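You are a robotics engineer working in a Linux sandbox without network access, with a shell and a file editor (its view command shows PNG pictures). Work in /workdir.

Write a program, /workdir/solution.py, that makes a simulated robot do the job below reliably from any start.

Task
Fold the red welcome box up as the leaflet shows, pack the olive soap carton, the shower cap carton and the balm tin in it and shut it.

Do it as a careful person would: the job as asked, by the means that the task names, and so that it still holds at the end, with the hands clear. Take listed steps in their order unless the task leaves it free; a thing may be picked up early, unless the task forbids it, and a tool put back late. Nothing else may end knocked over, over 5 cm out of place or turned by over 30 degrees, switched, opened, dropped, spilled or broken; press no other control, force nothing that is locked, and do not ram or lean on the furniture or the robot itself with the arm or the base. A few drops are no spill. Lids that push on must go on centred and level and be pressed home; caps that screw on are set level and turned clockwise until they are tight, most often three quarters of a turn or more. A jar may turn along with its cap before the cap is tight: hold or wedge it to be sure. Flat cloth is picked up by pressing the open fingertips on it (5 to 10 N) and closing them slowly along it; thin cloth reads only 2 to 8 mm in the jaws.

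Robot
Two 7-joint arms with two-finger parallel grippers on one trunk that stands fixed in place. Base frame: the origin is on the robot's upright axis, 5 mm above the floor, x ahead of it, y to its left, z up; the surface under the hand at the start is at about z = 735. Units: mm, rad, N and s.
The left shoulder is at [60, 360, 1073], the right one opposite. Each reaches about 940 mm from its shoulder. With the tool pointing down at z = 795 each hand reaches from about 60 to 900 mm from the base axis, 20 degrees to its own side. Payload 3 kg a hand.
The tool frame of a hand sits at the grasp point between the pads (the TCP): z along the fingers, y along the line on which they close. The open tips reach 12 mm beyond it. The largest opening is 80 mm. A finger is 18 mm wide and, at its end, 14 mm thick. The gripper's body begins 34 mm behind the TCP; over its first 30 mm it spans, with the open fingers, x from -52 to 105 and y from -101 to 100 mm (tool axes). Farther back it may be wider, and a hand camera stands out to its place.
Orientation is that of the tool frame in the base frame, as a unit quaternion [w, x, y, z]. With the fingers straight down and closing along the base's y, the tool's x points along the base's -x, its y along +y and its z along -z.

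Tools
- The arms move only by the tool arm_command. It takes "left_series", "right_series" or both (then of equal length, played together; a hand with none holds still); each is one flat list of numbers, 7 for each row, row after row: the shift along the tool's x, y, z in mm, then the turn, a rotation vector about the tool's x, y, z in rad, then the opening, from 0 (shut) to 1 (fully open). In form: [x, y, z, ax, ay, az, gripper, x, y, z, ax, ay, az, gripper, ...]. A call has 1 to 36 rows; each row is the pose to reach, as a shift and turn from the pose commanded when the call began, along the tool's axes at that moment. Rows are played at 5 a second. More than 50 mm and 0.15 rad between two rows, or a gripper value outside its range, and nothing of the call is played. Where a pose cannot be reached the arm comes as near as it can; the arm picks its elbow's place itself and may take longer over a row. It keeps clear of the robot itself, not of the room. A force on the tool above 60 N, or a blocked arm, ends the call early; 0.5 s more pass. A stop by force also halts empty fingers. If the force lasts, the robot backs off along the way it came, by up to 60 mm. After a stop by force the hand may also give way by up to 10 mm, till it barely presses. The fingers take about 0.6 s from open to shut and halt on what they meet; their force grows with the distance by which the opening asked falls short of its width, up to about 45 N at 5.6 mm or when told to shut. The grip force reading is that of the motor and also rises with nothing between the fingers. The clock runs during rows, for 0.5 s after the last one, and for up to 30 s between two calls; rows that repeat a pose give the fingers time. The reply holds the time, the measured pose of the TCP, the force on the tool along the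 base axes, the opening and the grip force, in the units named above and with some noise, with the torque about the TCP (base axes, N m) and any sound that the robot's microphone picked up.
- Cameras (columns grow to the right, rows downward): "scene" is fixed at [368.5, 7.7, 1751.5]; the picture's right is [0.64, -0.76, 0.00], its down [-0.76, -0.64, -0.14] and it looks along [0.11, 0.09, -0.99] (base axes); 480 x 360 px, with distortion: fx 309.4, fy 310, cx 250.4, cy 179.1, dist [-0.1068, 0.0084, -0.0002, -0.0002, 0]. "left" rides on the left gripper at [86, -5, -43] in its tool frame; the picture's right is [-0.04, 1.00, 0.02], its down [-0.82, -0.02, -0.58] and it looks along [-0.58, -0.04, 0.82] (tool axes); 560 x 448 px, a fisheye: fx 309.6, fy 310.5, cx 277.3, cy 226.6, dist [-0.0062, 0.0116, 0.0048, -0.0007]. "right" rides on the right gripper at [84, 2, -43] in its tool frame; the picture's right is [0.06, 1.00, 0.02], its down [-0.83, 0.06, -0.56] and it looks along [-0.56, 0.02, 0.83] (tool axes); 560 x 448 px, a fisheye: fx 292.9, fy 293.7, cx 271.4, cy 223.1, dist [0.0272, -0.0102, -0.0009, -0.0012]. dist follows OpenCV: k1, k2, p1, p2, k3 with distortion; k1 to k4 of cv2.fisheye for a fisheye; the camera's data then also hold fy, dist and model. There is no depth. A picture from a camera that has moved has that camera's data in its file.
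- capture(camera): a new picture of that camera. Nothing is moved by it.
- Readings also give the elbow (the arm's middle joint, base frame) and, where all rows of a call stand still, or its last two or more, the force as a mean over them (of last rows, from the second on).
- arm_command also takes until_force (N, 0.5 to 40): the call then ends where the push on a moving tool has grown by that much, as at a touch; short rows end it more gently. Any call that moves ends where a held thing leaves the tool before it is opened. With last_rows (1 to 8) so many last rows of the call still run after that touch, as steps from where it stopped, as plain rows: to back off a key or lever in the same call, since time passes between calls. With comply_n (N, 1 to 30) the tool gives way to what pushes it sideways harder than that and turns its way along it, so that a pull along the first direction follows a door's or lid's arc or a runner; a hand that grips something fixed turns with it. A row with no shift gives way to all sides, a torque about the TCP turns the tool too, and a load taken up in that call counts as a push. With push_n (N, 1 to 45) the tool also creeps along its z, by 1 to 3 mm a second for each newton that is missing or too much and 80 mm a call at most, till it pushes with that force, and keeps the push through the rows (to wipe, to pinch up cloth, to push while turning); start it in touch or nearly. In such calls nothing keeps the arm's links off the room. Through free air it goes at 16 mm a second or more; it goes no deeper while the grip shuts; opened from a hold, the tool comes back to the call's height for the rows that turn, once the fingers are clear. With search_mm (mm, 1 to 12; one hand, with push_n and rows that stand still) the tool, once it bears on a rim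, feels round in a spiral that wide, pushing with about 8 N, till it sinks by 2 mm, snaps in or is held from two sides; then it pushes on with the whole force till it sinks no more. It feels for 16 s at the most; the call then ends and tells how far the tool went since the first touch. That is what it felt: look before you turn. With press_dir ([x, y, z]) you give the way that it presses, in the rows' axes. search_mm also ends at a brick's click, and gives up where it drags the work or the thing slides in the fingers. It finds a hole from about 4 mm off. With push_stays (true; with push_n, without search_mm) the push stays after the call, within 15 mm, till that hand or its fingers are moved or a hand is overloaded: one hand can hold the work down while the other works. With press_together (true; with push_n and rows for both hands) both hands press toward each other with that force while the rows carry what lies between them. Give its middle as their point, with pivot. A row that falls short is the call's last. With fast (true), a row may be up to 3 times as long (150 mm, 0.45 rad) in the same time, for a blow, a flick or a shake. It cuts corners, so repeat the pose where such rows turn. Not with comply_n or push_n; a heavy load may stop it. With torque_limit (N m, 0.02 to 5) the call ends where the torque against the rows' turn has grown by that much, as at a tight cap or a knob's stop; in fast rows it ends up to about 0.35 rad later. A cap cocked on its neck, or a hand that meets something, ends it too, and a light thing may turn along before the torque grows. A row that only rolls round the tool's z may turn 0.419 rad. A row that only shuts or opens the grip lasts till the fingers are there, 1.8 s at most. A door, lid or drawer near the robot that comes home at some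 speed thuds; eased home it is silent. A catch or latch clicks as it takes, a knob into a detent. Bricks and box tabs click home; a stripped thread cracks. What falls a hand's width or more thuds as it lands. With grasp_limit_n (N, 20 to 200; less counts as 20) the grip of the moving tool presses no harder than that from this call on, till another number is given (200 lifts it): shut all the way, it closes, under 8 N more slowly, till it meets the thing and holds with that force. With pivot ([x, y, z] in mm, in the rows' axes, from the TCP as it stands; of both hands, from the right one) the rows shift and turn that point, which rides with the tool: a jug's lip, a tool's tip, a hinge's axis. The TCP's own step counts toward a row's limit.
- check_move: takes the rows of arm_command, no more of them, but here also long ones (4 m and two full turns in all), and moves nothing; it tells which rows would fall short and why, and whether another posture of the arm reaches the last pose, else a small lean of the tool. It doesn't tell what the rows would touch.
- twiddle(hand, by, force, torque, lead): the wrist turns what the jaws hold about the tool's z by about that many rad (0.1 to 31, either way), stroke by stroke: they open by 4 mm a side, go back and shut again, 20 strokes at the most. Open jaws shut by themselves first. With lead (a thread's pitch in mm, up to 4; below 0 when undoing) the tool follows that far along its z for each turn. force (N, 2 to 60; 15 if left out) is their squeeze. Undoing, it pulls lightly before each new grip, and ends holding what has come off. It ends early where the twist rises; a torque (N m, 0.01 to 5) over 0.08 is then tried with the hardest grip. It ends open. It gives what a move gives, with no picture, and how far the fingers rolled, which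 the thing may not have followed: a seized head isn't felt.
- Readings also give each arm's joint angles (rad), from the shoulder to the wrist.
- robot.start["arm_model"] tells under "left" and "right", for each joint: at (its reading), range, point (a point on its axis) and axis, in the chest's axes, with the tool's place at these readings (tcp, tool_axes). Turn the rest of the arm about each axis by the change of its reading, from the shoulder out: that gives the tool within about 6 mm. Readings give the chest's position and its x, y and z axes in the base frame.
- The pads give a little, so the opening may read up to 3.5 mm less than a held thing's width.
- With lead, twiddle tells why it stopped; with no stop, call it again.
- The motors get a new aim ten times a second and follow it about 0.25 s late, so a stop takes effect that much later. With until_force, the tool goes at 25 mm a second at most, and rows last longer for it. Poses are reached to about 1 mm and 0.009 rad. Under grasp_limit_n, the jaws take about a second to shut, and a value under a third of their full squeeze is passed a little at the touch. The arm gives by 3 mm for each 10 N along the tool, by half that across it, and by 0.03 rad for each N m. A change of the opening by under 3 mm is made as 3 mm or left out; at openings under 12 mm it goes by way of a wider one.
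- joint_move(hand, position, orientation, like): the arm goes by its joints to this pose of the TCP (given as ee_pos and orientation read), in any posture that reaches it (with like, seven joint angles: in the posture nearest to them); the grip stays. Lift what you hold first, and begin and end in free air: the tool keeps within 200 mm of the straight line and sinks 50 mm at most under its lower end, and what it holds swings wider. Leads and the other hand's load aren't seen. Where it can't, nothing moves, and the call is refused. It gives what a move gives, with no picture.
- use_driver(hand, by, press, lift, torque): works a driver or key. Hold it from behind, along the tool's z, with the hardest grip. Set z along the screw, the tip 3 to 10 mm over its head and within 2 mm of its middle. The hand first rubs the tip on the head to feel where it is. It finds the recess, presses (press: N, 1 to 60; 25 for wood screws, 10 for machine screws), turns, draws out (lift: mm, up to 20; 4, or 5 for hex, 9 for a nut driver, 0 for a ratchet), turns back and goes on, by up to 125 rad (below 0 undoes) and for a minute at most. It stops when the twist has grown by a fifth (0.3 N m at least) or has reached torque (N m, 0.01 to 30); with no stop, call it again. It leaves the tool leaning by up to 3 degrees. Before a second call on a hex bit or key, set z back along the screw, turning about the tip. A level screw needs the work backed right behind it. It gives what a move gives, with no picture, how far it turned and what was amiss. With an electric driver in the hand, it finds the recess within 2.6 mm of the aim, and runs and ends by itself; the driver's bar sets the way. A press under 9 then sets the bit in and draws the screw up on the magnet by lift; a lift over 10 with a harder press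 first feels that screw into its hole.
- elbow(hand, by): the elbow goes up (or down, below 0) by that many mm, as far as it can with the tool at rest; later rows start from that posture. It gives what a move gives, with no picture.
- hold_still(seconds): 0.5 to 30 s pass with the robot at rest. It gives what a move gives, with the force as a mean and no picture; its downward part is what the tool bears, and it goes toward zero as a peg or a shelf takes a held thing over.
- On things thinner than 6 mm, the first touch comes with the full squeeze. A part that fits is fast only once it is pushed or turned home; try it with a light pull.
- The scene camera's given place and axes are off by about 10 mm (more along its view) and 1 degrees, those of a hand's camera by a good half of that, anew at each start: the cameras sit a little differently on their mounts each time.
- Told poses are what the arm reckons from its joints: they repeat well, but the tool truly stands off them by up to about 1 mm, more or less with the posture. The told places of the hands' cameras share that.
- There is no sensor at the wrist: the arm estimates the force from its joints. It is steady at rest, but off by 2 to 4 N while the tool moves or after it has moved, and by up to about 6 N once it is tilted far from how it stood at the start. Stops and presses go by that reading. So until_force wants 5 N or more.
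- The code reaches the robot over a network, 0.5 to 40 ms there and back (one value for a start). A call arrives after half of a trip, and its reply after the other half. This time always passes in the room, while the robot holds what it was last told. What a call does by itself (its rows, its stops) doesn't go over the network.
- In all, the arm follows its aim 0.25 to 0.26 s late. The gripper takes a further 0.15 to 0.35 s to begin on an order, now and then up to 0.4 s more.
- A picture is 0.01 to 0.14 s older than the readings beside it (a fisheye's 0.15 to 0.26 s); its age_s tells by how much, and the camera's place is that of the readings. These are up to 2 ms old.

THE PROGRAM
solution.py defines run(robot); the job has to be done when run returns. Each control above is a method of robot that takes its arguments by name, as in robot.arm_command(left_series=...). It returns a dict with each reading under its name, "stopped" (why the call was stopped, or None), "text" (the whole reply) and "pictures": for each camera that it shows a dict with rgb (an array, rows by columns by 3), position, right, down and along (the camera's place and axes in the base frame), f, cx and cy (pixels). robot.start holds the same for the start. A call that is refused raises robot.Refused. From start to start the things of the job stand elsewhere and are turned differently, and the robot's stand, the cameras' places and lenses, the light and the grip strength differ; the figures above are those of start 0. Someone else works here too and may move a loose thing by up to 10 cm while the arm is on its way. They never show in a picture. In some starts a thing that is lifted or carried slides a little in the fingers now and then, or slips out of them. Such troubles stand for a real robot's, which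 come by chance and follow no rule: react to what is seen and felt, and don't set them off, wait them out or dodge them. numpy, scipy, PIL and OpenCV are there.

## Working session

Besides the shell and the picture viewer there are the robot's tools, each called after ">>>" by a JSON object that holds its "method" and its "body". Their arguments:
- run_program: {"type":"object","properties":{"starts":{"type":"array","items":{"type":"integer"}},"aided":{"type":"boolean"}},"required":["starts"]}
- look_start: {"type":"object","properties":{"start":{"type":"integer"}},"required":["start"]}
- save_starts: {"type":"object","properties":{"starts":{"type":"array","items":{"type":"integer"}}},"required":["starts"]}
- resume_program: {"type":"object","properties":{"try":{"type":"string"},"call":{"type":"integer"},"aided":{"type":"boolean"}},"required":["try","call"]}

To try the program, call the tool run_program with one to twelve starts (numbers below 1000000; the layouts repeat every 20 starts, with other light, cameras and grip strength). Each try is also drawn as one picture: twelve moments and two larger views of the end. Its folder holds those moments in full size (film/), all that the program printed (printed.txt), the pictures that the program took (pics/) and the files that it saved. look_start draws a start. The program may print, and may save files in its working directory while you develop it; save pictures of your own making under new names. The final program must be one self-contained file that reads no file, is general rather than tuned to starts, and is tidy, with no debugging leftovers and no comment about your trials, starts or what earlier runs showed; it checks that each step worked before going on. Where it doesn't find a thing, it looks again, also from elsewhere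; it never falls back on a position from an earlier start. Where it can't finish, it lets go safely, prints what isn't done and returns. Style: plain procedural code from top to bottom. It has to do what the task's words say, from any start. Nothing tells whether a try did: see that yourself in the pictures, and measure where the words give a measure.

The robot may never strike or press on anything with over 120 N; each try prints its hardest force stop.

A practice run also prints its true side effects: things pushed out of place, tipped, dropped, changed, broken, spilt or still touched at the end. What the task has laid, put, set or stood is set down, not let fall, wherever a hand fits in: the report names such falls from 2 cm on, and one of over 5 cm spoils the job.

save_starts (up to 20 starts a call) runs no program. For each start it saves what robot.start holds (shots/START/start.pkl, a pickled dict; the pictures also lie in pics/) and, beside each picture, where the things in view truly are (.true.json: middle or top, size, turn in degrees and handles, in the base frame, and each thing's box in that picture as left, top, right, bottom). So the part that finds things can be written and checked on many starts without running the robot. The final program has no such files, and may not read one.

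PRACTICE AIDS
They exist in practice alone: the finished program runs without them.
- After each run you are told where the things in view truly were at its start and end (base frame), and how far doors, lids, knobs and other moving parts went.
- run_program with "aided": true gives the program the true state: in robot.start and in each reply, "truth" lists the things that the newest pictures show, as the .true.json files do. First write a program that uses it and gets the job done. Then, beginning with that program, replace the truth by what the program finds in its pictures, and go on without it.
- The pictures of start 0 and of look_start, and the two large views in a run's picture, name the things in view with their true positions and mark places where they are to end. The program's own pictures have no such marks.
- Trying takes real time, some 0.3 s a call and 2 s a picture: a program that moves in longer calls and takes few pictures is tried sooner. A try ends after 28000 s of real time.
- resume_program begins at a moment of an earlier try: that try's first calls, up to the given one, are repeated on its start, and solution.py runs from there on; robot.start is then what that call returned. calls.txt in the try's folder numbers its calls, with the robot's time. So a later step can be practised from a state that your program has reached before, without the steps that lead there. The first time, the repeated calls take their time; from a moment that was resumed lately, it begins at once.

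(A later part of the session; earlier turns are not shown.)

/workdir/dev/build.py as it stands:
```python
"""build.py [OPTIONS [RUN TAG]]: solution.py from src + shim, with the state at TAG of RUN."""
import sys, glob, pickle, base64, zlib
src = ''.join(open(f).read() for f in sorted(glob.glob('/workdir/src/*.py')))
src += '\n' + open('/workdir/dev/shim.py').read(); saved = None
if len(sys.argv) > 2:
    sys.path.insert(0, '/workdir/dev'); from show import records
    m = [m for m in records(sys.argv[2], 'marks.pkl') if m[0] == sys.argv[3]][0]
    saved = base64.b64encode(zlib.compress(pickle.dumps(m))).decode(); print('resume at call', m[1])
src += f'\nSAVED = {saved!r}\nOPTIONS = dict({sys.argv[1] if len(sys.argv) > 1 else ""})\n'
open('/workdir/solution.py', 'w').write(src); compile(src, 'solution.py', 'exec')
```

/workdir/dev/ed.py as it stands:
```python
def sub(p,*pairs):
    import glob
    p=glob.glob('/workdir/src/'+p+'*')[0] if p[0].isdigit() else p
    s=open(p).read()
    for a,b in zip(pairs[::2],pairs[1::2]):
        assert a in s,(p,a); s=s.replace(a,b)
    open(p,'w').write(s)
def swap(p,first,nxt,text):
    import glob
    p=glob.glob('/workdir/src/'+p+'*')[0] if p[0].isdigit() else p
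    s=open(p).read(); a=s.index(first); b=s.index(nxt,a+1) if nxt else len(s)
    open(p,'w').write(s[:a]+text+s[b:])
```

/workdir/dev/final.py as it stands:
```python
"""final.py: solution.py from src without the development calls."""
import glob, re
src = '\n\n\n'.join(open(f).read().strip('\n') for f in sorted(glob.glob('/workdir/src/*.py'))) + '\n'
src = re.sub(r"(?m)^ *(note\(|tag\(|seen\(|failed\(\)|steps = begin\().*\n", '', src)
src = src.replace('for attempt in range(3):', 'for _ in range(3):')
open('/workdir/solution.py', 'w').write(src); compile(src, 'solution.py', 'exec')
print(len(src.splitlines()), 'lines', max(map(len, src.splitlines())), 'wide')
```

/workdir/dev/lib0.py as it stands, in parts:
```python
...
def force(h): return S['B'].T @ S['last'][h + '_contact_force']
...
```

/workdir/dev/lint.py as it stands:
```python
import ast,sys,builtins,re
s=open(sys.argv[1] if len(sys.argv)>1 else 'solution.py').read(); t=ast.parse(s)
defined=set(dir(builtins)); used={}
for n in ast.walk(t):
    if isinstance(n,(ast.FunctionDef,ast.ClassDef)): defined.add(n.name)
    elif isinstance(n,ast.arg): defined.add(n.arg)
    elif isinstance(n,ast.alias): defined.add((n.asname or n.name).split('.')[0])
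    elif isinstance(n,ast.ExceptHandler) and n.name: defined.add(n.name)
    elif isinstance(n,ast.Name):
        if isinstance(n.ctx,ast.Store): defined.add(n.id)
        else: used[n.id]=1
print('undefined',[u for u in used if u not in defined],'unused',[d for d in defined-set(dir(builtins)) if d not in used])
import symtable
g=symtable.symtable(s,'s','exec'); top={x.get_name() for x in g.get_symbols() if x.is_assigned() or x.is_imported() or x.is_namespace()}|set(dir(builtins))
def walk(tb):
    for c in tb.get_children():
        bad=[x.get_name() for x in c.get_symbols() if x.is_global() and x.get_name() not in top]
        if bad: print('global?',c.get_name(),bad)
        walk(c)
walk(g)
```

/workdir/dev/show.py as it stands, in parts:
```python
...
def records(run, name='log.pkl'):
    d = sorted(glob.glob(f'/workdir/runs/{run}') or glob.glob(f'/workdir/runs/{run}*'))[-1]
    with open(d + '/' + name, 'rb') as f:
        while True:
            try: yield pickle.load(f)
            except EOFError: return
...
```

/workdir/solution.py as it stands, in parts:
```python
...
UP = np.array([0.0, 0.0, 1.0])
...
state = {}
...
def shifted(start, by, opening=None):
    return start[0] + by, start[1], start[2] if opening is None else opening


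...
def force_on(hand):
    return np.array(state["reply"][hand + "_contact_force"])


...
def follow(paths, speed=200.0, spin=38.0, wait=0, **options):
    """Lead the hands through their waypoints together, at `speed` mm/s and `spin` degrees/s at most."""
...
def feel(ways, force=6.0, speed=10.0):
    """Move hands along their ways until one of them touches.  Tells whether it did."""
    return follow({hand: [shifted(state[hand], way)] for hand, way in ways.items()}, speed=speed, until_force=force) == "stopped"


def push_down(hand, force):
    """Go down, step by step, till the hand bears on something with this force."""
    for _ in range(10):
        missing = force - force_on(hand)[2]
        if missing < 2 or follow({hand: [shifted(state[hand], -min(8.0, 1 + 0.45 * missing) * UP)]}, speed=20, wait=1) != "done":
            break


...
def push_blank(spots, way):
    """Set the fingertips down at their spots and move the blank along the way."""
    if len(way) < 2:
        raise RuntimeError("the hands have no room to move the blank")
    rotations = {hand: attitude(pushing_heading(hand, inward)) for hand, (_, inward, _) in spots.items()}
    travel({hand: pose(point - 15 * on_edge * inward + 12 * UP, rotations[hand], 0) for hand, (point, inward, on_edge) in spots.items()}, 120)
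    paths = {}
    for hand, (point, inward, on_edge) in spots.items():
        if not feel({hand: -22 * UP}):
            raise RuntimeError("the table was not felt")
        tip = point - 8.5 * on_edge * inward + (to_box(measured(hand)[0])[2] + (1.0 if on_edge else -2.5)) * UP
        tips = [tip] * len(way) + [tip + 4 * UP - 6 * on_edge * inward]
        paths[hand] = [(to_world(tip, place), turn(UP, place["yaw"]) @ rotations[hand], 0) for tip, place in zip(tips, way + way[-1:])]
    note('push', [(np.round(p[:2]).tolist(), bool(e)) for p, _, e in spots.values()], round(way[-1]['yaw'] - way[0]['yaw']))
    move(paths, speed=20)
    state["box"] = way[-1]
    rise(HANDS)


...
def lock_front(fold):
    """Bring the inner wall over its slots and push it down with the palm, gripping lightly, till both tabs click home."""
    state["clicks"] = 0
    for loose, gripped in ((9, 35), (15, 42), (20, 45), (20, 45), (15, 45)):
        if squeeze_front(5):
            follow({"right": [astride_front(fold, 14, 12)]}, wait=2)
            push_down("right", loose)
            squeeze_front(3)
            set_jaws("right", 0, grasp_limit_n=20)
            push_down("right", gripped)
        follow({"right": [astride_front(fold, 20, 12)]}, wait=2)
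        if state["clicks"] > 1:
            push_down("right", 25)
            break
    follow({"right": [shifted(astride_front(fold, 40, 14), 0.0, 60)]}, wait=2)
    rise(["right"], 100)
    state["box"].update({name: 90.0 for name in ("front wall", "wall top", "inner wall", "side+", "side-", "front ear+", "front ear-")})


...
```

```bash
cd /workdir && cat src/70_pack.py src/80_shut.py src/90_run.py
```

```text
# ---------------------------------------------------------------- packing

def fit_item(name, points, place):
    """Fit an item's solid to the points of its patch, which a camera at `place` casts on the plane that it lies on.

    Gives the item and how badly it fits.
    """
    ways = np.array([level(heading)[:2] for heading in range(0, 360, 10)])
    reaches = (points @ ways.T).max(axis=0)

    def misses(values, usual):
        axes = np.abs(ways @ turn(UP, values[2])[:2, :2])
        foot = ways @ values[:2] + (values[3:5].mean() if name == "balm tin" else axes @ values[3:5]) / 2
        top = foot + (foot - ways @ place[:2]) * values[5] / (place[2] - values[5])
        miss = np.maximum(foot, top) - reaches
        if name == "balm tin":
            miss *= np.where((top > foot + 2) & (miss > 0), 0.1, 1.0)
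        return np.append(np.arcsinh(miss), (values[3:] - usual) / (0.05 * usual))

    options = []
    for rarity, order in ((0, (0, 1, 2)), (5, (0, 2, 1)), (5, (1, 2, 0)))[:1 if name == "balm tin" else 3]:
        usual = np.array(ITEMS[name][0], float)[list(order)]
        for yaw in (0, 45, 90, 135):
            fit = least_squares(misses, np.concatenate([points.mean(axis=0), [yaw], usual]), args=(usual,), max_nfev=25)
            options.append(({"place": fit.x[:2], "yaw": fit.x[2], "size": fit.x[3:]}, fit.cost + rarity))
    return min(options, key=lambda option: option[1])


def patches_of(mask):
    """The cells of each patch in a mask that is about as large as one of the toiletries."""
    mask = mask.astype(np.uint8)
    patches, _ = ndimage.label(cv2.dilate(cv2.morphologyEx(mask, cv2.MORPH_OPEN, np.ones((2, 2))), np.ones((7, 7))))
    found = []
    for number, (rows, columns) in enumerate(ndimage.find_objects(patches), 1):
        patch = (patches[rows, columns] == number) & (mask[rows, columns] > 0)
        if 38 < max(patch.shape) < 150 and patch.sum() > 150:
            found.append(np.argwhere(patch) + [rows.start, columns.start])
    return found


def showing(name, colours):
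    """How strongly colours seen by the right hand's camera show an item's hue; 0 where they have another."""
    tint = tint_of(cv2.GaussianBlur(colours, (0, 0), 0.7)) - state["table tint"]["right"] - WHITE_AGAINST_TABLE
    strength = tint @ level(ITEMS[name][1])[:2]
    return strength * ((tint[..., 0] < 0.55) & (strength > cosd(33) * np.linalg.norm(tint, axis=-1)))


def find_items(view):
    """The toiletries that a view shows, by name."""
    place = eye(view)[0] - UP * (state["box"]["z"] + FLOOR)
    steps = np.arange(-1.6 * place[2], 1.6 * place[2])
    colours, seen = from_above(view, state["box"]["z"] + FLOOR, place[0] + steps, place[1] + steps)
    found = {}
    for name in ITEMS:
        strength = seen * showing(name, colours)
        patches = [place[:2] + steps[cells] for least in (0.15, 0.24, 0.34, 0.45, 0.56) for cells in patches_of(strength > least)]
        fits = [fit_item(name, points, place) for points in patches if on_table(points).mean() > 0 and np.linalg.norm(points.mean(axis=0) - SHOULDER["right"]) < 790]
        item, misfit = min(fits, key=lambda fit: fit[1], default=(None, np.inf))
        note('item', name[:4], round(misfit, 1), item and np.round([*item['place'], item['yaw'], *item['size']], 1).tolist())
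        if misfit < 24:
            found[name] = item
    return found


def gap_to(name, item, points):
    """How far level points are from an item's sides."""
    local = np.abs((points - item["place"]) @ turn(UP, item["yaw"])[:2, :2])
    if name == "balm tin":
        return np.linalg.norm(local, axis=1) - item["size"][0] / 2
    return np.linalg.norm(np.maximum(local - item["size"][:2] / 2, 0), axis=1)


def beyond_walls(points):
    """How far level points lie outside the box's walls; below 0 inside."""
    box = state["box"]
    return np.max(np.abs((points - [box["x"], box["y"]]) @ turn(UP, box["yaw"])[:2, :2]) - [88, 68], axis=-1)


def is_inside(place):
    return beyond_walls(place) < -15


def best_grip(name, items):
    """The grip that leaves the fingers most room and hasn't missed: its place, heading, width gripped, opening and that room.

    Only the item that goes into the middle of the empty box can be set down there with the jaws across its short side.
    """
    item = items[name]
    either_way = name == "olive soap carton" and not state["packed"]
    turns = range(0, 180, 15) if name == "balm tin" else (0, 90) if either_way else (90,)
    options = []
    for angle in turns:
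        heading = (item["yaw"] + angle - 95) % 180 + 95
        width = item["size"][0 if angle else 1]
        for play in (9, 5):
            opening = min(80, width + 2 * play)
            fingers = np.array([(x, side * (opening / 2 + y)) for x in (-9, 0, 9) for y in (0, 8, 17) for side in (-1, 1)])
            fingers = item["place"] + fingers @ turn(UP, heading)[:2, :2].T
            gaps = [gap_to(other, items[other], fingers).min() for other in items if other != name]
            room = min(gaps + [(opening - width) / 2, max(0, beyond_walls(fingers).min())])
            options.append({"place": item["place"], "heading": heading, "width": width, "opening": opening, "room": room,
                            "lengthwise": name == "balm tin" or angle > 0, "kind": (name, angle, play)})
    return max(options, key=lambda grip: grip["room"] - abs(grip["heading"] - 170) / 100 - grip["lengthwise"] - 5 * state["missed"].count(grip["kind"]))


def hover_over(name, items):
    """Bring the hand over an item, looking again till it lies where the hand is.  Gives the grip, or None if it is gone."""
    grip = best_grip(name, items)
    for _ in range(4):
        swing_to("right", (np.append(items[name]["place"], state["box"]["z"] + 100), attitude(grip["heading"]), 80))
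        found = find_items(snap(["right"])[0])
        if name not in found:
            return None
        items = dict(items, **found)
        grip = best_grip(name, items)
        if np.linalg.norm(grip["place"] - state["right"][0][:2]) < 12:
            return grip
    return None


def seek(name):
    """Look for an item from one place after the other and, unless it lies in the box, end above it.  Gives the grip for it."""
    for x, y in ((450, -120), (540, -90), (430, 40), (540, 60)):
        swing_to("right", (np.array([x, y, state["box"]["z"] + 280]), attitude(180, (8, 0)), 80))
        items = find_items(snap(["right"])[0])
        grip = name in items and (best_grip if is_inside(items[name]["place"]) else hover_over)(name, items)
        if grip:
            return grip
    raise RuntimeError("the " + name + " was not found")


def carton_in_hand():
    """The middle of what the right hand's camera shows of the frail carton, from the fingertips in the tool's axes."""
    view = snap(["right"])[0]
    tip, rotation, _ = measured("right")
    cells = np.mgrid[-45:46, -45:46, -5:-4].T[0]
    shown = showing(FRAIL, colours_at(view, project(view, tip + cells @ rotation.T))) > 0.2
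    note('inhand', shown.sum(), cells[shown].mean(axis=0).round(1) if shown.any() else 0, measured("right")[2], state['reply']['right_gripper_force'])
    return cells[shown].mean(axis=0) if shown.sum() > 400 else np.full(3, np.inf)


def zero_jaws():
    """Shut the empty jaws once: they move by whole millimetres from where they last gripped."""
    set_jaws("right", 0, grasp_limit_n=200)
    set_jaws("right", 80)


def lift_by(height):
    move({"right": [shifted(state["right"], height * UP)]}, speed=25, wait=1)


def grip_lightly(width):
    """Lift the frail carton a little, with the widest opening that holds it: the jaws' least squeeze can crush it."""
    opening = min(ITEMS[FRAIL][0], key=lambda side: abs(side - width)) + 2.3
    for _ in range(5):
        before = carton_in_hand()
        if np.linalg.norm(before[:2]) > 18:
            break
        set_jaws("right", opening + 6, grasp_limit_n=200)
        opening = set_jaws("right", opening) - 0.8
        lift_by(12)
        if abs(carton_in_hand()[0] - before[0]) < 4:
            return True
        lift_by(-12)
    return False


def grip_firmly(width):
    """Lift a solid item a little.  Tells whether it is in the jaws."""
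    if abs(set_jaws("right", 0, grasp_limit_n=20) - width) > 9:
        return False
    lift_by(12)
    return measured("right")[2] > 10


def pick_up(name, grip):
    low = (np.append(grip["place"], state["box"]["z"] + FLOOR + GRIP_HEIGHT), attitude(grip["heading"]), grip["opening"])
    move({"right": [shifted(low, 80 * UP), shifted(low, 50 * UP)]}, wait=2)
    if follow({"right": [shifted(low, 19 * UP)]}, speed=25, until_force=8) == "done":
        feel({"right": -22 * UP})
    lift_by(max(0.8, low[0][2] - state["right"][0][2]))
    grip["height"] = measured("right")[0][2] - state["box"]["z"]
    note('pick', {k: np.round(v, 1).tolist() for k, v in grip.items() if k not in ('lengthwise', 'kind')})
    state["carrying"] = grip["height"] < FLOOR + GRIP_HEIGHT + 6.5 and (grip_lightly if name == FRAIL else grip_firmly)(grip["width"])
    if not state["carrying"]:
        state["missed"].append(grip["kind"])
        set_jaws("right", grip["opening"])
    move({"right": [shifted(low, 64 * UP, state["right"][2])]}, speed=80, wait=1)
    return state["carrying"]


def set_down(name, grip):
    """Carry the held item over its place in the box, lower it till it stands and let it go."""
    place = state["packed"][name] = np.array([ITEMS[name][2], 7 if grip["width"] > 63 else 2, 0])
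    low = pose(place + grip["height"] * UP, attitude(180 if grip["lengthwise"] else 270), state["right"][2])
    move({"right": [shifted(low, 64 * UP)]}, speed=120, wait=2)
    settle(["right"])
    if follow({"right": [shifted(low, 26 * UP)]}, speed=25, until_force=7) == "done":
        feel({"right": -(27 if name == FRAIL else 30) * UP}, speed=8)
    note('down', to_box(measured("right")[0]).round(1), measured("right")[2])
    set_jaws("right", min(80, measured("right")[2] + 8))
    state["carrying"] = False
    rise(["right"], 100)


def lies_at(name, place):
    """Whether the newest look at the box shows something lighter than its red floor at the item's place."""
    top = to_world(np.mgrid[-12:13:4, -14:15:4, :1].T[0] + place + (FLOOR + ITEMS[name][0][2]) * UP)
    colours = np.array([colours_at(view, project(view, top)) for view in state["views"]])
    note('lies', name[:4], np.mean((redness(colours) < 0.25) & (colours[..., 1] > 20), axis=(1, 2)).round(2))
    return np.mean((redness(colours) < 0.25) & (colours[..., 1] > 20)) > 0.55


def all_are_packed():
    look({"back wall": (0, 70)}, 80)
    state["packed"] = {name: place for name, place in state["packed"].items() if lies_at(name, place)}
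    return len(state["packed"]) == len(ITEMS)


def pack():
    """Pack the items in their order; one that a neighbour leaves no room to grip waits till the others are in."""
    put_off = []
    for _ in range(7):
        name = min((name for name in ITEMS if name not in state["packed"]), key=put_off.count)
        tag('pack ' + name[:4])
        park()
        zero_jaws()
        grip = seek(name)
        if is_inside(grip["place"]):
            state["packed"][name] = to_box(np.append(grip["place"], state["box"]["z"]))
        elif grip["room"] < 1 and name not in put_off:
            put_off.append(name)
        elif pick_up(name, grip):
            set_down(name, grip)
        if len(state["packed"]) == len(ITEMS) or all_are_packed():
            break


# ---------------------------------------------------------------- shutting

def rising(angle):
    """The direction that rises by `angle` from the way in which the flat lid lay."""
    return np.array([0.0, cosd(angle), sind(angle)])


def lid_end(u, wall, lid):
    return np.array([u, 66.6, CARD / 2]) + 51 * rising(wall) + 123 * rising(wall + lid)


def behind_lid(wall, lid, inset=14.0, opening=66.0):
    """The left hand's front finger against the lid's outer face, `inset` from its end."""
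    corner = lid_end(-28, wall, lid) + rising(wall + lid - 90) * CARD / 2 - inset * rising(max(wall + lid, 62))
    return pose(corner, attitude(0, (0, 42)), opening, (0, opening / 2 + 13, 0))


def astride_hinge(lid, behind=0.0, opening=66.0):
    """The left hand with one finger behind the upright back wall and the other on the lid."""
    return pose((-28, 68.5 + behind, 42), attitude(0, (0, 99 - lid)), opening, (0, -opening / 2, 0))


def before_flap(lid, flap):
    """The right hand's fingertips on the outer face of the flap."""
    slope = 90 + lid + flap
    corner = lid_end(14, 90, lid) + 26 * rising(slope) + rising(slope - 90) * CARD / 2
    return pose(corner, attitude(-90, (0, np.interp(flap, [60, 100], [-32, -25]))), 78, (-8.5, 0, 0))


def lid_must_be_free():
    if np.linalg.norm(force_on("left")) > 18:
        raise RuntimeError("the lid is jammed")


def raise_lid():
    """Hold the front wall down by its corner, push the back wall upright and bring the lid over.

    A lid whose hinge is already creased would fold before the wall, so it is pushed at the hinge and not at its end.
    """
    wall, lid = state["box"]["back wall"], state["box"]["lid"]
    if lid < 30:
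        upright = [behind_lid(*stage) for stage in np.linspace((wall, lid), (90, 18), 8)]
        over = [behind_lid(90, *stage) for stage in np.linspace((18, 14, 66), (52, 48, 80), 5)]
    else:
        upright = [astride_hinge(60, behind, 0) for behind in (40, 10)]
        over = [astride_hinge(60, *stage) for stage in np.linspace((10, 14), (0, 66), 10)]
    holder = pose((86, -65, 64), attitude(-90, (0, -45)), 0, (8.5, 0, 0))
    travel({"right": holder, "left": shifted(upright[0], backward(90))}, 230)
    press("right", 20)
    move({"left": upright}, speed=70, wait=10)
    move({"left": over + [astride_hinge(60)]}, speed=40, wait=3)
    move({"right": [holder, shifted(holder, backward(-45) + 25 * UP)]}, speed=80, wait=1)
    settle(["right"])
    lid_must_be_free()


def tuck_flap():
    """Bend the flap in, lower the lid till the flap is behind the front wall, and bring it down level."""
    move({"right": [shifted(before_flap(60, 45), backward(-25))]})
    move({"right": [before_flap(60, flap) for flap in range(45, 112, 11)]}, speed=30)
    angles = np.linspace(60, 75, 6)
    move({"left": [astride_hinge(angle) for angle in angles], "right": [before_flap(angle, min(115, 182 - angle)) for angle in angles]}, speed=15)
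    lid_must_be_free()
    move({"right": [shifted(state["right"], backward(-90) + 40 * UP)]}, speed=80)
    move({"left": [astride_hinge(angle) for angle in (80, 84, 87)]}, speed=15, spin=10)
    pause(6)
    move({"left": [shifted(state["left"], backward(10) + 10 * UP), shifted(state["left"], backward(150) + 150 * UP)]}, speed=100)
    state["box"].update({"back wall": 88.0, "lid": 90.0, "flap": 90.0})


def look_at_lid():
    look({"back wall": (0, 92), "lid": (0, 96), "flap": (0, 100)}, 0)


def lid_slope():
    return 180 - state["box"]["back wall"] - state["box"]["lid"]


def press_lid():
    """Press the lid's end down till the fingertips bear on the front wall beside it."""
    travel({"right": pose((0, -57, 68), attitude(-90), 60)}, 110)
    feel({"right": -20 * UP}, 10, 5)
    pause(8)
    rise(["right"])


def shut():
    if lid_slope() > 25:
        raise_lid()
        tuck_flap()
        look_at_lid()
    if lid_slope() <= 25 and state["box"]["flap"] > 50:
        press_lid()


def is_shut():
    look_at_lid()
    return state["box"]["back wall"] > 80 and lid_slope() < 6 and state["box"]["flap"] > 50


# ---------------------------------------------------------------- the job

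def withdraw(hand):
    """Draw a hand back and up.  An arm that is caught on the room or on the other arm comes free when its hand stands upright."""
    for rotation in (state[hand][1], attitude(heading_and_lean(hand, state[hand][1])[0])):
        start = (state[hand][0], rotation, state[hand][2])
        lift = max(0.0, state["box"]["z"] + 200 - start[0][2])
        away = shifted(start, -min(lift, 50) * rotation[:, 2])
        if follow({hand: [start, away, shifted(away, max(0.0, lift - 50) * UP)]}, speed=80, wait=1) == "done":
            break


def back_off():
    """Set down what is carried, let go of everything and take the hands up."""
    if state["carrying"]:
        feel({"right": (state["box"]["z"] + 5 - state["right"][0][2]) * UP})
        state["carrying"] = False
    for hand in HANDS[::-1]:
        state[hand] = measured(hand)
        set_jaws(hand, min(80, max(30, measured(hand)[2] + 8)))
        withdraw(hand)
    settle(HANDS)


def guarded(what, action):
    """Give what the action gives; if it runs into trouble, tell of it, back off and give None."""
    try:
        return action()
    except (RuntimeError, state["robot"].Refused) as trouble:
        print("Trouble when trying to", what + ":", trouble)
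        failed()
        back_off()
        return None


def try_step(what, action, has_worked):
    """Do a step, up to three times, till it has worked.  Gives up where its result can't be seen in two looks."""
    for attempt in range(3):
        tag(action.__name__ + '+' * attempt)
        guarded(what, action)
        worked = guarded(what, has_worked)
        if worked is None:
            worked = guarded(what, has_worked)
        if worked is None or worked:
            return bool(worked)
        print("Not yet done:", what)
        failed()
    return False


def run(robot):
    state.update({"robot": robot, "reply": robot.start, "box": flat_blank(0.0, 0.0, TABLE, 0.0), "share": 0.0, "clicks": 0, "carrying": False,
                  "packed": {}, "missed": [], "table tint": {}, "trims": {hand: np.zeros(6) for hand in HANDS}})
    state.update({hand: measured(hand) for hand in HANDS})
    steps = [("find the flat box", survey, blank_is_known),
             ("turn it to the hands", lay_out, lies_ready),
             ("fold up the sides", fold_sides, sides_stand),
             ("fold in the ears", fold_ears, ears_are_in),
             ("fold and lock the front wall", fold_front, front_is_locked),
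             ("crease the back wall", fold_back, back_is_creased),
             ("fold the lid's flap", fold_flap, flap_is_bent),
             ("fold the lid's wings", fold_wings, wings_stand),
             ("stand the box on its base", set_tray_down, stands_on_base),
             ("pack the toiletries", pack, all_are_packed),
             ("shut the lid", shut, is_shut)]
    steps = begin(robot, steps)
    while steps and try_step(*steps[0]):
        steps.pop(0)
    if steps:
        print("Left undone:", ", ".join(step[0] for step in steps))
    tag('end')
```

```bash
cd /workdir && cat src/40_see.py; cat dev/shim.py | head -80; cat dev/fs.py; ls; ls tries 2>/dev/null | tail -12
```

```text
# ---------------------------------------------------------------- seeing the box

def as_view(hand, picture):
    return dict(picture, hand=hand, rgb=picture["rgb"].astype(np.float32),
                axes=np.stack([picture["right"], picture["down"], picture["along"]], axis=1))


def snap(hands):
    pause(0.5)
    return [as_view(hand, state["robot"].capture(camera=hand)["pictures"][hand]) for hand in hands]


def eye(view, trims=None):
    """The camera's place and axes, corrected by what was learnt about its mount."""
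    trim = (trims or state["trims"])[view["hand"]]
    return view["position"] + view["axes"] @ trim[:3], view["axes"] @ turn(trim[3:], 1.0)


def project(view, points, trims=None):
    place, axes = eye(view, trims)
    local = (points - place) @ axes
    radius = np.hypot(local[..., 0], local[..., 1]) + 1e-9
    angle = np.arctan2(radius, local[..., 2])
    square = np.minimum(angle, 1.2) ** 2
    k = view["dist"]
    scale = angle * (1 + square * (k[0] + square * (k[1] + square * (k[2] + square * k[3])))) / radius
    return np.stack([view["f"] * local[..., 0] * scale + view["cx"], view["fy"] * local[..., 1] * scale + view["cy"]], axis=-1)


def in_picture(view, pixels):
    height, width = view["rgb"].shape[:2]
    column, row = pixels[..., 0], pixels[..., 1]
    lit = np.hypot(column - view["cx"], row - view["cy"]) < 0.52 * width
    return lit & (column > 2) & (column < width - 3) & (row > 2) & (row < height - 3)


def colours_at(view, pixels):
    pixels = pixels.astype(np.float32)
    return cv2.remap(view["rgb"], pixels[..., 0], pixels[..., 1], cv2.INTER_LINEAR)


def redness(colours):
    return (colours[..., 0] - colours[..., 1]) / (colours[..., 0] + colours[..., 1] + 12.0)


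def tint_of(colours):
    """Red and blue against green, which light and shade hardly change."""
    logs = np.log(colours + 6.0)
    return logs[..., ::2] - logs[..., 1:2]


def from_above(view, height, xs=MAP_X, ys=MAP_Y):
    """The picture laid out on a level plane, and which cells of the plane it covers."""
    pixels = project(view, np.stack(np.meshgrid(xs, ys, [height], indexing="ij"), axis=-1)[:, :, 0])
    return colours_at(view, pixels), in_picture(view, pixels)


def flat_blank(x, y, z, yaw):
    return dict({name: 0.0 for name in PANELS if name != "base"}, x=x, y=y, z=z, yaw=yaw, tipped=0.0)


def footprint(box):
    cells = np.zeros((MAP_X.size, MAP_Y.size), np.uint8)
    for name, (rotation, shift) in panel_frames(box).items():
        corners = np.array(PANELS[name][3]) @ rotation[:, :2].T + shift
        cv2.fillConvexPoly(cells, np.round((corners[:, 1::-1] - [MAP_Y[0], MAP_X[0]]) / CELL).astype(np.int32), 1)
    return cells


def find_blank(views, height):
    """The flat blank's rough place, by matching its outline with what is red on the table; None if it isn't there."""
    votes = np.zeros((MAP_X.size, MAP_Y.size), np.float32)
    for view in views:
        colours, seen = from_above(view, height)
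        votes += seen * np.where(redness(colours) > 0.33, 1.5, -1.0)
    votes = np.pad(np.clip(votes, -1, 1), 80)
    best = (0.0, None)
    for yaw in range(-180, 180, 4):
        shape = footprint(flat_blank(MAP_X[80], MAP_Y[80], height, yaw))[:161, :161].astype(np.float32)
        scores = cv2.matchTemplate(votes, 2 * shape - cv2.dilate(shape, np.ones((9, 9))), cv2.TM_CCORR) / shape.sum()
        row, column = np.unravel_index(scores.argmax(), scores.shape)
        if scores.max() > best[0]:
            best = (scores.max(), flat_blank(MAP_X[row], MAP_Y[column], height, yaw))
    return best[1] if best[0] > 0.8 else None


def bare_table(view):
    """The cells in which this view shows the table's top, whose tint it learns from the cells around the blank."""
    colours, seen = from_above(view, state["box"]["z"])
    colours = cv2.GaussianBlur(colours, (0, 0), 0.8)
    tint, light = tint_of(colours), colours[..., 1]
    away = ndimage.distance_transform_edt(1 - footprint(state["box"])) * CELL
    ring = seen & (away > 12) & (away < 60) & (redness(colours) < 0.15)
    if ring.sum() < 400:
        return np.zeros_like(seen)
    ring &= tint[..., 0] < np.percentile(tint[ring][:, 0], 20) + 0.08
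    usual = state["table tint"][view["hand"]] = np.median(tint[ring], axis=0)
    alike = seen & np.all(np.abs(tint - usual) < [0.1, 0.3], axis=-1) & (light > 0.2 * np.median(light[ring]))
    return ndimage.binary_opening(alike, iterations=2)


def map_table(views):
    """Note the table's near edge and, for each cell, the distance to the nearest thing other than the blank."""
    box = state["box"]
    blank = ndimage.binary_dilation(footprint(box), iterations=3)
    parts, _ = ndimage.label(np.any([bare_table(view) for view in views], axis=0) | blank)
    free = parts == np.median(parts[blank])
    cells = np.stack(np.meshgrid(MAP_X, MAP_Y, indexing="ij"), axis=-1)
    rim = cells[free & ~np.roll(free, 1, axis=0) & ~blank & (np.abs(cells[..., 1] - box["y"]) < 450)]
    lines = [(level(skew)[:2], offset) for skew in np.arange(-25, 25, 0.5) for offset in level(skew) @ to_world((0, 40, 0)) - np.arange(40, 350, 2)]
    state["edge"] = max(lines, key=lambda line: np.sum(np.abs(rim @ line[0] - line[1]) < 4))
    free = ~ndimage.binary_opening(~free & (on_table(cells) > 15), iterations=2)
    state["room"] = (ndimage.distance_transform_edt(free) - ndimage.distance_transform_edt(~free)) * CELL


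def room_at(points):
    cells = (np.asarray(points)[..., :2] - [MAP_X[0], MAP_Y[0]]) / CELL
    return ndimage.map_coordinates(state["room"], np.moveaxis(cells, -1, 0), order=1, mode="nearest")


def on_table(points):
    """How far points lie behind the table's near edge."""
    return np.asarray(points)[..., :2] @ state["edge"][0] - state["edge"][1]


def rim_samples():
    """Points along both rims of every panel: panel numbers, points and directions, in the flat blank."""
    samples = []
    for number, (_, _, _, outline) in enumerate(PANELS.values()):
        for start, end in zip(np.array(outline), np.roll(outline, -1, axis=0)):
            length = np.linalg.norm(end - start)
            way = (end - start) / length
            for along in np.linspace(4, length - 4, int(length / 6)):
                samples += [(number, *(start + along * way), face, *way, 0.0) for face in (-CARD / 2, CARD / 2)]
    samples = np.array(samples)
    return samples[:, 0].astype(int), samples[:, 1:4], samples[:, 4:]


def placed(box, numbers, points):
    frames = list(panel_frames(box).values())
    rotations, shifts = np.array([frame[0] for frame in frames]), np.array([frame[1] for frame in frames])
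    return np.einsum("nij,nj->ni", rotations[numbers], points) + shifts[numbers]


def first_hits(box, place, targets):
    """For rays from `place` through `targets`: the number of the panel met first (-1 for none) and where (1 at the target)."""
    nearest = np.full(len(targets), np.inf)
    numbers = np.full(len(targets), -1)
    for number, (name, (rotation, shift)) in enumerate(panel_frames(box).items()):
        corners = np.array(PANELS[name][3])
        edges = np.roll(corners, -1, axis=0) - corners
        normals = np.vstack([np.stack([edges[:, 1], -edges[:, 0], 0 * edges[:, 0]], axis=1), UP, -UP])
        limits = np.append(np.sum(normals[:-2, :2] * corners, axis=1), [CARD / 2, CARD / 2])
        slopes = (targets - place) @ rotation @ normals.T + 1e-12
        crossings = (limits - normals @ rotation.T @ (place - shift)) / slopes
        enters = np.where(slopes < 0, crossings, 0.0).max(axis=1)
        hit = (enters < np.where(slopes > 0, crossings, np.inf).min(axis=1)) & (enters < nearest)
        nearest[hit], numbers[hit] = enters[hit], number
    return numbers, nearest


def outline_matches(view, box, span):
    """Pair the rim points that stand against the background with the red border within `span` pixels of them."""
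    numbers, points, ways = rim_samples()
    place = eye(view)[0]
    spots = placed(box, numbers, points)
    ahead = placed(box, numbers, points + ways)
    across = np.cross(ahead - spots, spots - place)
    across /= np.linalg.norm(across, axis=1, keepdims=True)
    covered = {step: first_hits(box, place, spots + step * across)[0] >= 0 for step in (-5.0, -2.5, -0.2, 0.2, 2.5, 5.0)}
    outward = sum(way * (covered[-0.2 * way] & covered[-2.5 * way] & ~covered[0.2 * way] & ~covered[2.5 * way] & ~covered[5.0 * way]) for way in (1, -1))
    pixels = project(view, spots)
    normals = (project(view, ahead) - pixels)[:, ::-1] * [1, -1]
    normals *= np.sign(np.sum(normals * (project(view, spots + across * outward[:, None]) - pixels), axis=1, keepdims=True))
    keep = (outward != 0) & in_picture(view, pixels)
    if not keep.any():
        return numbers[:0], points[:0], pixels[:0], normals[:0], numbers[:0]
    numbers, points, pixels, normals = numbers[keep], points[keep], pixels[keep], normals[keep]
    normals /= np.linalg.norm(normals, axis=1, keepdims=True)

    steps = np.arange(-span - 3, span + 3.1, 0.5)
    tracks = pixels[:, None] + steps[:, None] * normals[:, None]
    colours = colours_at(view, tracks)
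    red, seen = redness(colours), in_picture(view, tracks)
    fall = (red[:, :-12] + red[:, 4:-8] - red[:, 8:-4] - red[:, 12:]) / 2
    fall *= (red[:, 2:-10] > 0.3) & (red[:, 12:] < 0.25) & seen[:, 12:] & seen[:, :-12]
    best = np.argmax(fall * (1 - 0.4 * np.abs(steps[6:-6]) / span), axis=1)
    rows = np.arange(len(best))
    excess = (colours[..., 0] - colours[..., 1])[rows[:, None], best[:, None] + np.arange(13)]
    inside, outside = excess[:, :3].mean(axis=1, keepdims=True), excess[:, -2:].mean(axis=1, keepdims=True)
    share = np.clip((excess - outside) / np.maximum(inside - outside, 1.0), 0, 1)
    found = pixels + (steps[best] - 0.25 + 0.5 * share.sum(axis=1))[:, None] * normals
    good = fall[rows, best] > 0.2
    return numbers[good], points[good], found[good], normals[good], numbers


def fit_box(views, box, spreads, spans=(14, 7, 3, 3), trim=False):
    """Fit the box's outline to the views.  `spreads` names what may change and how sure it was before.

    With `trim` the cameras' mounts are fitted too.  Gives the box and the share of its outline that was found in place.
    """
    names = list(spreads)
    prior = np.array([box[name] for name in names] + [0.0] * 12 * trim)
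    spread = np.array(list(spreads.values()) + [6.0, 6.0, 6.0, 0.6, 0.6, 0.6] * 2 * trim)
    values = np.concatenate([prior[:len(names)]] + [state["trims"][hand] for hand in HANDS if trim])

    def unpack(values):
        return dict(box, **dict(zip(names, values))), dict(zip(HANDS, values[-12:].reshape(2, 6))) if trim else state["trims"]

    def misses(values):
        trial, trims = unpack(values)
        return np.concatenate([np.sum((project(view, placed(trial, numbers, points), trims) - found) * normals, axis=1)
                               for view, (numbers, points, found, normals, _) in zip(views, matches)])

    for span in spans:
        matches = [outline_matches(view, unpack(values)[0], span) for view in views]
        for _ in range(3):
            miss = misses(values)
            slopes = np.stack([misses(values + 0.01 * unit) - miss for unit in np.eye(len(values))], axis=1) / 0.01
            weights = 0.5 / (1 + (miss / (0.25 * span)) ** 2)
            values = values - np.linalg.solve(slopes.T @ (slopes * weights[:, None]) + np.diag(spread ** -2.0),
                                              slopes.T @ (weights * miss) + (values - prior) / spread ** 2)
        state["trims"] = unpack(values)[1]
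    return unpack(values)[0], np.sum(np.abs(misses(values)) < 1.5) / max(1, sum(len(match[4]) for match in matches))


def search_box(views, box, ranges):
    """Try place, turn and the angles in `ranges`, one after the other, for the best cover of what is red in the views."""
    outlines = [np.array(panel[3]) for panel in PANELS.values()]
    outlines = [np.concatenate([corners + part * (np.roll(corners, -1, axis=0) - corners) for part in (0, 0.25, 0.5, 0.75)], axis=1).reshape(-1, 2) for corners in outlines]
    numbers = np.concatenate([np.full(len(outline), number) for number, outline in enumerate(outlines)])
    points = np.pad(np.concatenate(outlines), ((0, 0), (0, 1)))
    votes = []
    for view in views:
        red = redness(cv2.blur(view["rgb"], (3, 3))[::2, ::2])
        votes.append(np.select([red > 0.28, red < -0.01], [1.0, -1.0], -0.2))

    def silhouettes(trial):
        spots = placed(trial, numbers, points)
        masks = [np.zeros(vote.shape, np.uint8) for vote in votes]
        for view, mask in zip(views, masks):
            eighths = np.round(4 * project(view, spots)).astype(np.int32)
            for number in range(len(PANELS)):
                cv2.fillPoly(mask, [eighths[numbers == number]], 1, shift=3)
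        return masks

    def score(trial):
        change = sum(abs(trial[name] - box[name]) for name in ranges)
        return sum(vote[mask > 0].sum() for vote, mask in zip(votes, silhouettes(trial))) - 0.7 * change

    limits = {name: (box[name] - reach, box[name] + reach) for name, reach in (("x", 130), ("y", 130), ("yaw", 60))}
    best = box
    for width in (1.0, 1.0, 0.5, 0.3, 0.2, 0.1, 0.1, 1.0, 0.1, 0.05, 0.05, 0.03):
        for name, (low, high) in dict(limits, **ranges).items():
            values = np.linspace(max(low, best[name] - width * (high - low)), min(high, best[name] + width * (high - low)), 17)
            best = max([best] + [dict(best, **{name: value}) for value in values], key=score)
    return best


# ---------------------------------------------------------------- development aids
import pickle, time, json
TRUE = {'side+':'right side','side-':'left side','front ear+':'right front ear','front ear-':'left front ear','back ear+':'right back ear','back ear-':'left back ear','front wall':'front wall','wall top':'wall top','inner wall':'inner wall','back wall':'back wall','lid':'lid','wing+':'right lid wing','wing-':'left lid wing','flap':'lid flap'}
ABBR = dict(zip(TRUE, 'S+ S- FE+ FE- BE+ BE- FW WT IW BW LID W+ W- FL'.split()))
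DEV = {'truth': {}, 'live': {}, 'n': 0, 'tag': '', 'chunk': 36}
def note(*a):
    with open('log.txt', 'a') as f: print('#', *a, file=f)
def true_box():
    T = DEV['live']; b = T.get('red welcome box') or DEV['truth']['red welcome box']
    box = dict(x=b['centre'][0], y=b['centre'][1], z=DEV['z'], yaw=b['yaw'], tipped=0.0)
    for k, n in TRUE.items(): box[k] = DEV['truth'].get('red welcome box ' + n, {'now': 0.0})['now']
    def res(p):
        F = panel_frames(dict(box, x=p[0], y=p[1], yaw=p[2], tipped=p[3])); r = list(F['base'][1] - b['centre']) + [0.3 * wrap(p[2] - b['yaw']), 0.3 * (p[3] - b['tilt'])]
        for k, n in TRUE.items():
            t = T.get('red welcome box ' + n)
            if t:
                _, c, w, _ = PANELS[k]; R, s = F[k]
                d = R.T @ (np.array(t['pivot']) - s) - [c[0], c[1], 0]
                r += [d @ [w[0], w[1], 0], d[2]] if ('ear' in k or 'wing' in k) else list(d)
        return r
    p = least_squares(res, [box['x'], box['y'], box['yaw'], b['tilt']]).x
    return dict(box, x=p[0], y=p[1], yaw=p[2], tipped=p[3])
def take_truth(r):
    if 'truth' in r:
        DEV['live'] = {t['name']: t for t in r['truth']}; DEV['truth'].update(DEV['live'])
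        if 'z' not in DEV and 'red welcome box' in DEV['truth']: DEV['z'] = DEV['truth']['red welcome box']['foot_top_z'][0]
class Spy:
    def __init__(self, robot):
        self.robot = robot; self.start = robot.start; self.Refused = robot.Refused; take_truth(robot.start)
    def __getattr__(self, name):
        def call(**kw):
            r = getattr(self.robot, name)(**kw); DEV['n'] += 1; take_truth(r)
            rec = {k: v for k, v in r.items() if k != 'pictures'}
            rec.update(call=name, n=DEV['n'], tag=DEV['tag'], kw={k: (len(v) // 7 if k.endswith('series') else v) for k, v in kw.items()}, box=dict(state.get('box') or {}))
            with open('log.pkl', 'ab') as f: pickle.dump(rec, f)
            return r
        return call
def tag(t):
    DEV['tag'] = t
    note(DEV['n'], t)
    with open('marks.pkl', 'ab') as f: pickle.dump((t, DEV['n'], {k: v for k, v in state.items() if k not in ('robot', 'reply')}, dict(DEV)), f)
_send = send
def send(rows, **options):
    c = DEV['chunk']; n = len(next(iter(rows.values())))
    if options or c >= 36: return _send(rows, **options)
    for i in range(0, n, c):
        out = _send({h: p[i:i + c] for h, p in rows.items()})
        if out != 'done': break
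    return out
def true_room():
    free = np.ones((MAP_X.size, MAP_Y.size), np.uint8)
    for n, t in DEV['truth'].items():
        if 'welcome box' in n or 'size' not in t or 'centre' not in t or t['foot_top_z'][1] < DEV['z'] + 5: continue
        P = np.array([(a * t['size'][0] / 2, b * t['size'][1] / 2, 0) for a, b in ((1, 1), (-1, 1), (-1, -1), (1, -1))]) @ turn(UP, t['yaw']).T + t['centre']
        cv2.fillPoly(free, [np.round(np.stack([P[:, 1] - MAP_Y[0], P[:, 0] - MAP_X[0]], 1) / CELL).astype(np.int32)], 0)
    state['room'] = (ndimage.distance_transform_edt(free) - ndimage.distance_transform_edt(1 - free)) * CELL
    t = DEV['truth']['box leaflet']; n = level(t['yaw'] + 90)[:2]
    state['edge'] = (n, n @ t['centre'][:2] - 96 - 385)
def begin(robot, steps):
    import zlib, base64
    state.update(robot=Spy(robot))
    if SAVED:
        m = pickle.loads(zlib.decompress(base64.b64decode(SAVED))); state.update(m[2]); state.setdefault('missed', []); DEV.update(m[3]); take_truth(robot.start); DEV['chunk'] = 36; DEV['fails'] = 0
        steps = steps[[s[1].__name__ for s in steps].index(m[0].strip('+').split()[0]):]
    DEV.update(OPTIONS)
    if 'until' in OPTIONS: steps = steps[:[s[1].__name__ for s in steps].index(OPTIONS['until']) + 1]
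    return steps
def failed():
    import traceback
    note(traceback.format_exc(limit=-4)); DEV['fails'] = DEV.get('fails', 0) + 1
    if DEV['fails'] > OPTIONS.get('tolerate', 0): raise SystemExit
def seen(views, box, ranges, rough, wrong, fits):
    t = true_box() if 'red welcome box' in DEV['truth'] else state['box']
    with open('looks.pkl', 'ab') as f: pickle.dump((DEV['tag'], [dict(v, rgb=v['rgb'].astype(np.uint8)) for v in views], box, ranges, t, state['trims']), f)
    note('look', DEV['tag'], f'wrong {wrong:.3f} share {fits[0][1]:.2f} {fits[1][1]:.2f}', ' '.join(f"{ABBR.get(k, k)}={t[k]:.0f}({wrap(box[k] - t[k]):+.0f},{wrap(state['box'][k] - t[k]):+.0f})".replace('(+0,+0)', '').replace('-0', '0').replace('+0', '0') for k in ['x', 'y', 'yaw'] + list(ranges)))
def compare():
    if 'red welcome box' not in DEV['truth']: return
    t = true_box(); b = state['box']
    print('cmp', DEV['tag'], ' '.join(f"{ABBR.get(k, k)}={t[k]:.0f}{wrap(b[k] - t[k]):+.1f}" for k in t if abs(t[k]) > 1 or abs(b[k] - t[k]) > 1))
def keep(name, value):
import sys,glob,os; sys.path.insert(0,'dev')
from show import records
for d in sorted(sum([glob.glob(f'runs/{a}*') for a in sys.argv[1:]],[])):
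    for r in records(os.path.basename(d)):
        s=r.get('stopped') or ''
        if 'passed its limit' in s or 'left the tool' in s and r['tag'].startswith('pack') or 'leant' in r['text'] or 'thud' in r['text']: print(os.path.basename(d),r['n'],r['tag'],r['kw'],s[:90],'leant' in r['text'],'thud' in r['text'])
dev
log.txt
pics
runs
shots
solution.py
src
start0
tmp
```

```bash
cd /workdir && python3 dev/fs.py 074; cat dev/show.py | head -40; ls runs | tail -8
```

```text
074_start80 43 lay_out {'left_series': 11, 'until_force': 6.0} stopped in row 9 (left hand): the force on the tool passed its limit at 60 N (the readings False False
074_start80 388 pack balm {'right_series': 5} stopped in row 4 (right hand): the held thing left the tool; the commanded pose is now the False False
074_start86 170 fold_front {'right_series': 2} stopped in row 2 (right hand): the force on the tool passed its limit at 70 N (the reading False False
import sys, pickle, glob, os
exec(''.join(open(f).read() for f in sorted(glob.glob('/workdir/src/[123]0_*.py'))) + open('/workdir/dev/shim.py').read())
def records(run, name='log.pkl'):
    d = sorted(glob.glob(f'/workdir/runs/{run}') or glob.glob(f'/workdir/runs/{run}*'))[-1]
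    with open(d + '/' + name, 'rb') as f:
        while True:
            try: yield pickle.load(f)
            except EOFError: return
def fmt(a, n=0): return ','.join(f'{x:.{n}f}' for x in a)
if __name__ == '__main__':
    run = sys.argv[1]; want = sys.argv[2] if len(sys.argv) > 2 else ''
    lo, hi = (map(int, want.split('-')) if want[:1].isdigit() else (0, 9999))
    exec(open('/workdir/dev/geo.py').read()); pics = []
    prev = {}; lasttag = None; pb = ''
    for r in records(run):
        take_truth(r)
        if r['call'] == 'capture': continue
        if not (lo <= r['n'] <= hi) or (want and not want[0].isdigit() and not any(r['tag'].startswith(w) for w in want.split(','))): continue
        if r['tag'] != lasttag: print('==', r['tag']); lasttag = r['tag']
        state['reply'] = r; state['box'] = r['box'] if 'yaw' in r['box'] else dict(x=0, y=0, z=0, yaw=0)
        B = turn(UP, state['box']['yaw']); s = f"{r['n']} t{r.get('t', 0):.0f}"
        for h in HANDS:
            if h + '_ee_pos' in r and (h + '_series' in r['kw'] or np.linalg.norm(force_on(h)) > 6):
                s += f" {h[0].upper() if h + '_series' in r['kw'] else h[0]}({fmt(to_box(measured(h)[0]), 1)})F({fmt(B.T @ force_on(h))})"
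                if prev.get(h) != round(measured(h)[2]): s += f'w{measured(h)[2]:.1f}'; prev[h] = round(measured(h)[2])
        if 'red welcome box' in DEV['truth']:
            b = true_box(); q = fmt(list(to_box([b['x'], b['y'], b['z']])[:2]) + [wrap(b['yaw'] - state['box']['yaw']), b['tipped']]).replace('-0', '0')
            if q != pb: s += f' box({q})'; pb = q
            for k in TRUE:
                if abs(prev.get(k, 0) - b[k]) >= 1: s += f' {ABBR[k]}{b[k]:.0f}'; prev[k] = b[k]
            s += ' [' + ' '.join(near({h: measured(h) for h in HANDS}, b)) + ']' if os.environ.get('G') else ''
            if len(sys.argv) > 3 and str(r['n']) in sys.argv[3].split(','): pics += [picture({h: measured(h) for h in HANDS}, b, v) for v in eval(sys.argv[4])]
        if r['stopped']: s += ' STOP ' + ('' if 'until_force' in r['kw'] and 'passed' not in r['stopped'] else r['stopped'][:60])
        for l in r['text'].split('\n'):
            if l and not l.startswith(('t:', 'left_', 'right_', 'chest', 'stopped in', 'stops so', 'left joints', 'right joints')): s += ' | ' + l.replace('out of reach, approached as far as the arm can', 'SHORT')[:170]
        print(s.replace(' []', '').replace('-0,', '0,').replace('-0)', '0)'))
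    if pics:
        c = 3 if len(pics) != 4 else 2; pics += [pics[0] * 0] * (-len(pics) % min(c, len(pics)))
        cv2.imwrite('/workdir/tmp/a.png', np.vstack([np.hstack(pics[i:i + c]) for i in range(0, len(pics), c)]))
072_start98
073_start83
074_start104
074_start125
074_start143
074_start80
074_start81
074_start86
```

```bash
cd /workdir && python3 dev/show.py 074_start86 150-176; python3 dev/show.py 074_start80 40-46; python3 - <<'E'
import sys; sys.path.insert(0,'dev')
from show import records
for r in records('074_start80'):
    if r['n']==43: print(r['text'])
E
```

```text
== fold_front
150 t352 R(28.6,-108.9,54.1)F(0,-3,1)w69.8
151 t357 R(29.9,-81.2,45.9)F(-2,-9,9)w69.0
152 t358 l(88.0,36.4,29.1)F(1,7,0)w2.8 R(30.0,-80.7,45.3)F(-6,-10,14)w69.5
153 t362 l(88.0,36.4,29.0)F(0,7,0) r(30.0,-80.5,44.7)F(-5,-9,12)
154 t365 R(29.4,-58.5,45.1)F(0,-5,5)
155 t369 R(28.7,-44.5,41.2)F(3,-2,2)w43.8
156 t370 L(87.3,33.4,29.2)F(0,-1,0)w29.8
157 t372 L(86.1,94.8,144.0)F(-2,-2,-2)
158 t377 R(28.7,-51.5,30.0)F(0,2,2)w25.2 STOP 
159 t380 R(29.6,-45.0,13.8)F(1,-1,6)w38.8
160 t384 R(29.3,-58.5,13.9)F(0,3,4)w18.0
161 t385 R(29.3,-58.6,13.9)F(0,3,4)
162 t387 R(29.6,-59.6,14.4)F(1,0,-1)w24.5
163 t389 R(29.5,-59.4,14.5)F(0,1,-1)w10.0
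164 t390 R(29.1,-58.2,13.5)F(1,1,7)w14.8
165 t391 R(29.3,-58.1,12.0)F(0,0,7)
166 t393 R(29.2,-58.3,11.7)F(-1,1,5)w9.2
167 t394 R(29.0,-58.1,11.7)F(-1,1,5)
168 t395 R(29.1,-57.9,11.5)F(-10,-5,22)
169 t396 R(29.7,-57.8,10.4)F(-12,-7,31)w9.5 | heard: click, click
170 t397 R(31.2,-57.4,8.5)F(1,1,2) STOP stopped in row 2 (right hand): the force on the tool passed 
171 t398 R(27.9,-55.9,10.8)F(2,0,0)w20.5
172 t399 R(28.2,-54.6,8.1)F(-5,-2,9)
173 t400 R(28.8,-53.9,7.4)F(-10,-5,25)
174 t402 R(28.1,-45.8,13.1)F(2,1,0)w60.5
175 t403 R(28.0,-46.2,113.2)F(1,0,0)
176 t406 L(130.0,94.7,170.2)F(-1,-2,0)w80.0 R(-141.2,-31.4,169.9)F(1,0,0)w80.0
== lay_out
41 t72 L(153.0,-40.3,33.3)F(1,-1,2)w0.0 R(-141.4,185.6,32.0)F(0,1,0)w0.0
42 t73 L(152.6,-40.7,12.7)F(2,1,1) R(-140.9,185.6,12.0)F(0,1,1)
43 t76 L(151.9,-41.6,0.1)F(1,0,4) STOP stopped in row 9 (left hand): the force on the tool passed i
44 t78 R(-141.2,185.4,-0.2)F(0,1,1) STOP 
45 t86 L(117.0,-84.0,1.3)F(1,1,1) R(-23.7,246.3,1.1)F(-1,1,0)
46 t88 L(109.1,-91.7,4.4)F(1,1,1) R(-2.7,259.3,4.9)F(0,1,-1)
t: 75.5
left_ee_pos: [365.0, 475.9, 747.0]
left_orientation: [0.0, 0.133, 0.991, 0.0]
left_contact_force: [-1.2, 0.4, 3.8]
left_wrist_torque: [-0.09, -0.09, -0.19]
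left_gripper_width: 0.0
left_gripper_force: 0.0
left_joint angles: [-0.351, 0.344, 0.052, 2.866, 0.25, -0.072, -0.819]
left_elbow: [234.0, 419.1, 1343.1]
right_ee_pos: [587.0, 179.1, 759.4]
right_orientation: [0.0, 0.138, 0.99, 0.0]
right_contact_force: [0.0, -0.7, 1.0]
right_wrist_torque: [0.05, 0.02, 0.04]
right_gripper_width: 0.0
right_gripper_force: 29.4
right_joint angles: [1.164, 1.19, -0.579, 1.148, 0.658, 0.981, 0.798]
right_elbow: [227.8, -85.0, 1126.1]
left joints allow a turn about the tool's z of: [4.014, -3.665]
chest position: [-0.1, -0.1, 1072.9]
chest axes: [[1.0, 0.0, 0.0001], [0.0, 1.0, 0.0], [-0.0001, 0.0, 1.0]]
stops so far: 1, the hardest at 60 N
stopped in row 9 (left hand): the force on the tool passed its limit at 60 N (the readings are from after the stop); the commanded pose is now the measured one
```

```bash
cd /workdir && python3 - <<'E'
import sys; sys.path.insert(0,'dev')
from ed import *
sub('30', '''def push_down(hand, force):
    """Go down, step by step, till the hand bears on something with this force."""
    for _ in range(10):
        missing = force - force_on(hand)[2]
        if missing < 2 or follow({hand: [shifted(state[hand], -min(8.0, 1 + 0.45 * missing) * UP)]}, speed=20, wait=1) != "done":
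            break
''', '''def push_down(hand, force, clicks=np.inf):
    """Go down, step by step, till the hand bears on something with this force or so many clicks have been heard."""
    for _ in range(10):
        missing = force - force_on(hand)[2]
        if missing < 2 or state["clicks"] >= clicks:
            break
        if follow({hand: [shifted(state[hand], -min(8.0, 1 + 0.45 * missing) * UP)]}, speed=20, wait=1) != "done":
            break
''')
sub('60', 'push_down("right", gripped)', 'push_down("right", gripped, clicks=2)')
sub('50', 'if not feel({hand: -22 * UP}):', 'if not feel({hand: -22 * UP}, speed=6):')
E
python3 dev/final.py && python3 dev/lint.py && grep -n "note(\|tag(\|seen(\|failed(\|begin(" solution.py; python3 dev/build.py "tolerate=8" && echo BUILT
```

```text
1585 lines 178 wide
undefined [] unused ['run', '_']
BUILT
```

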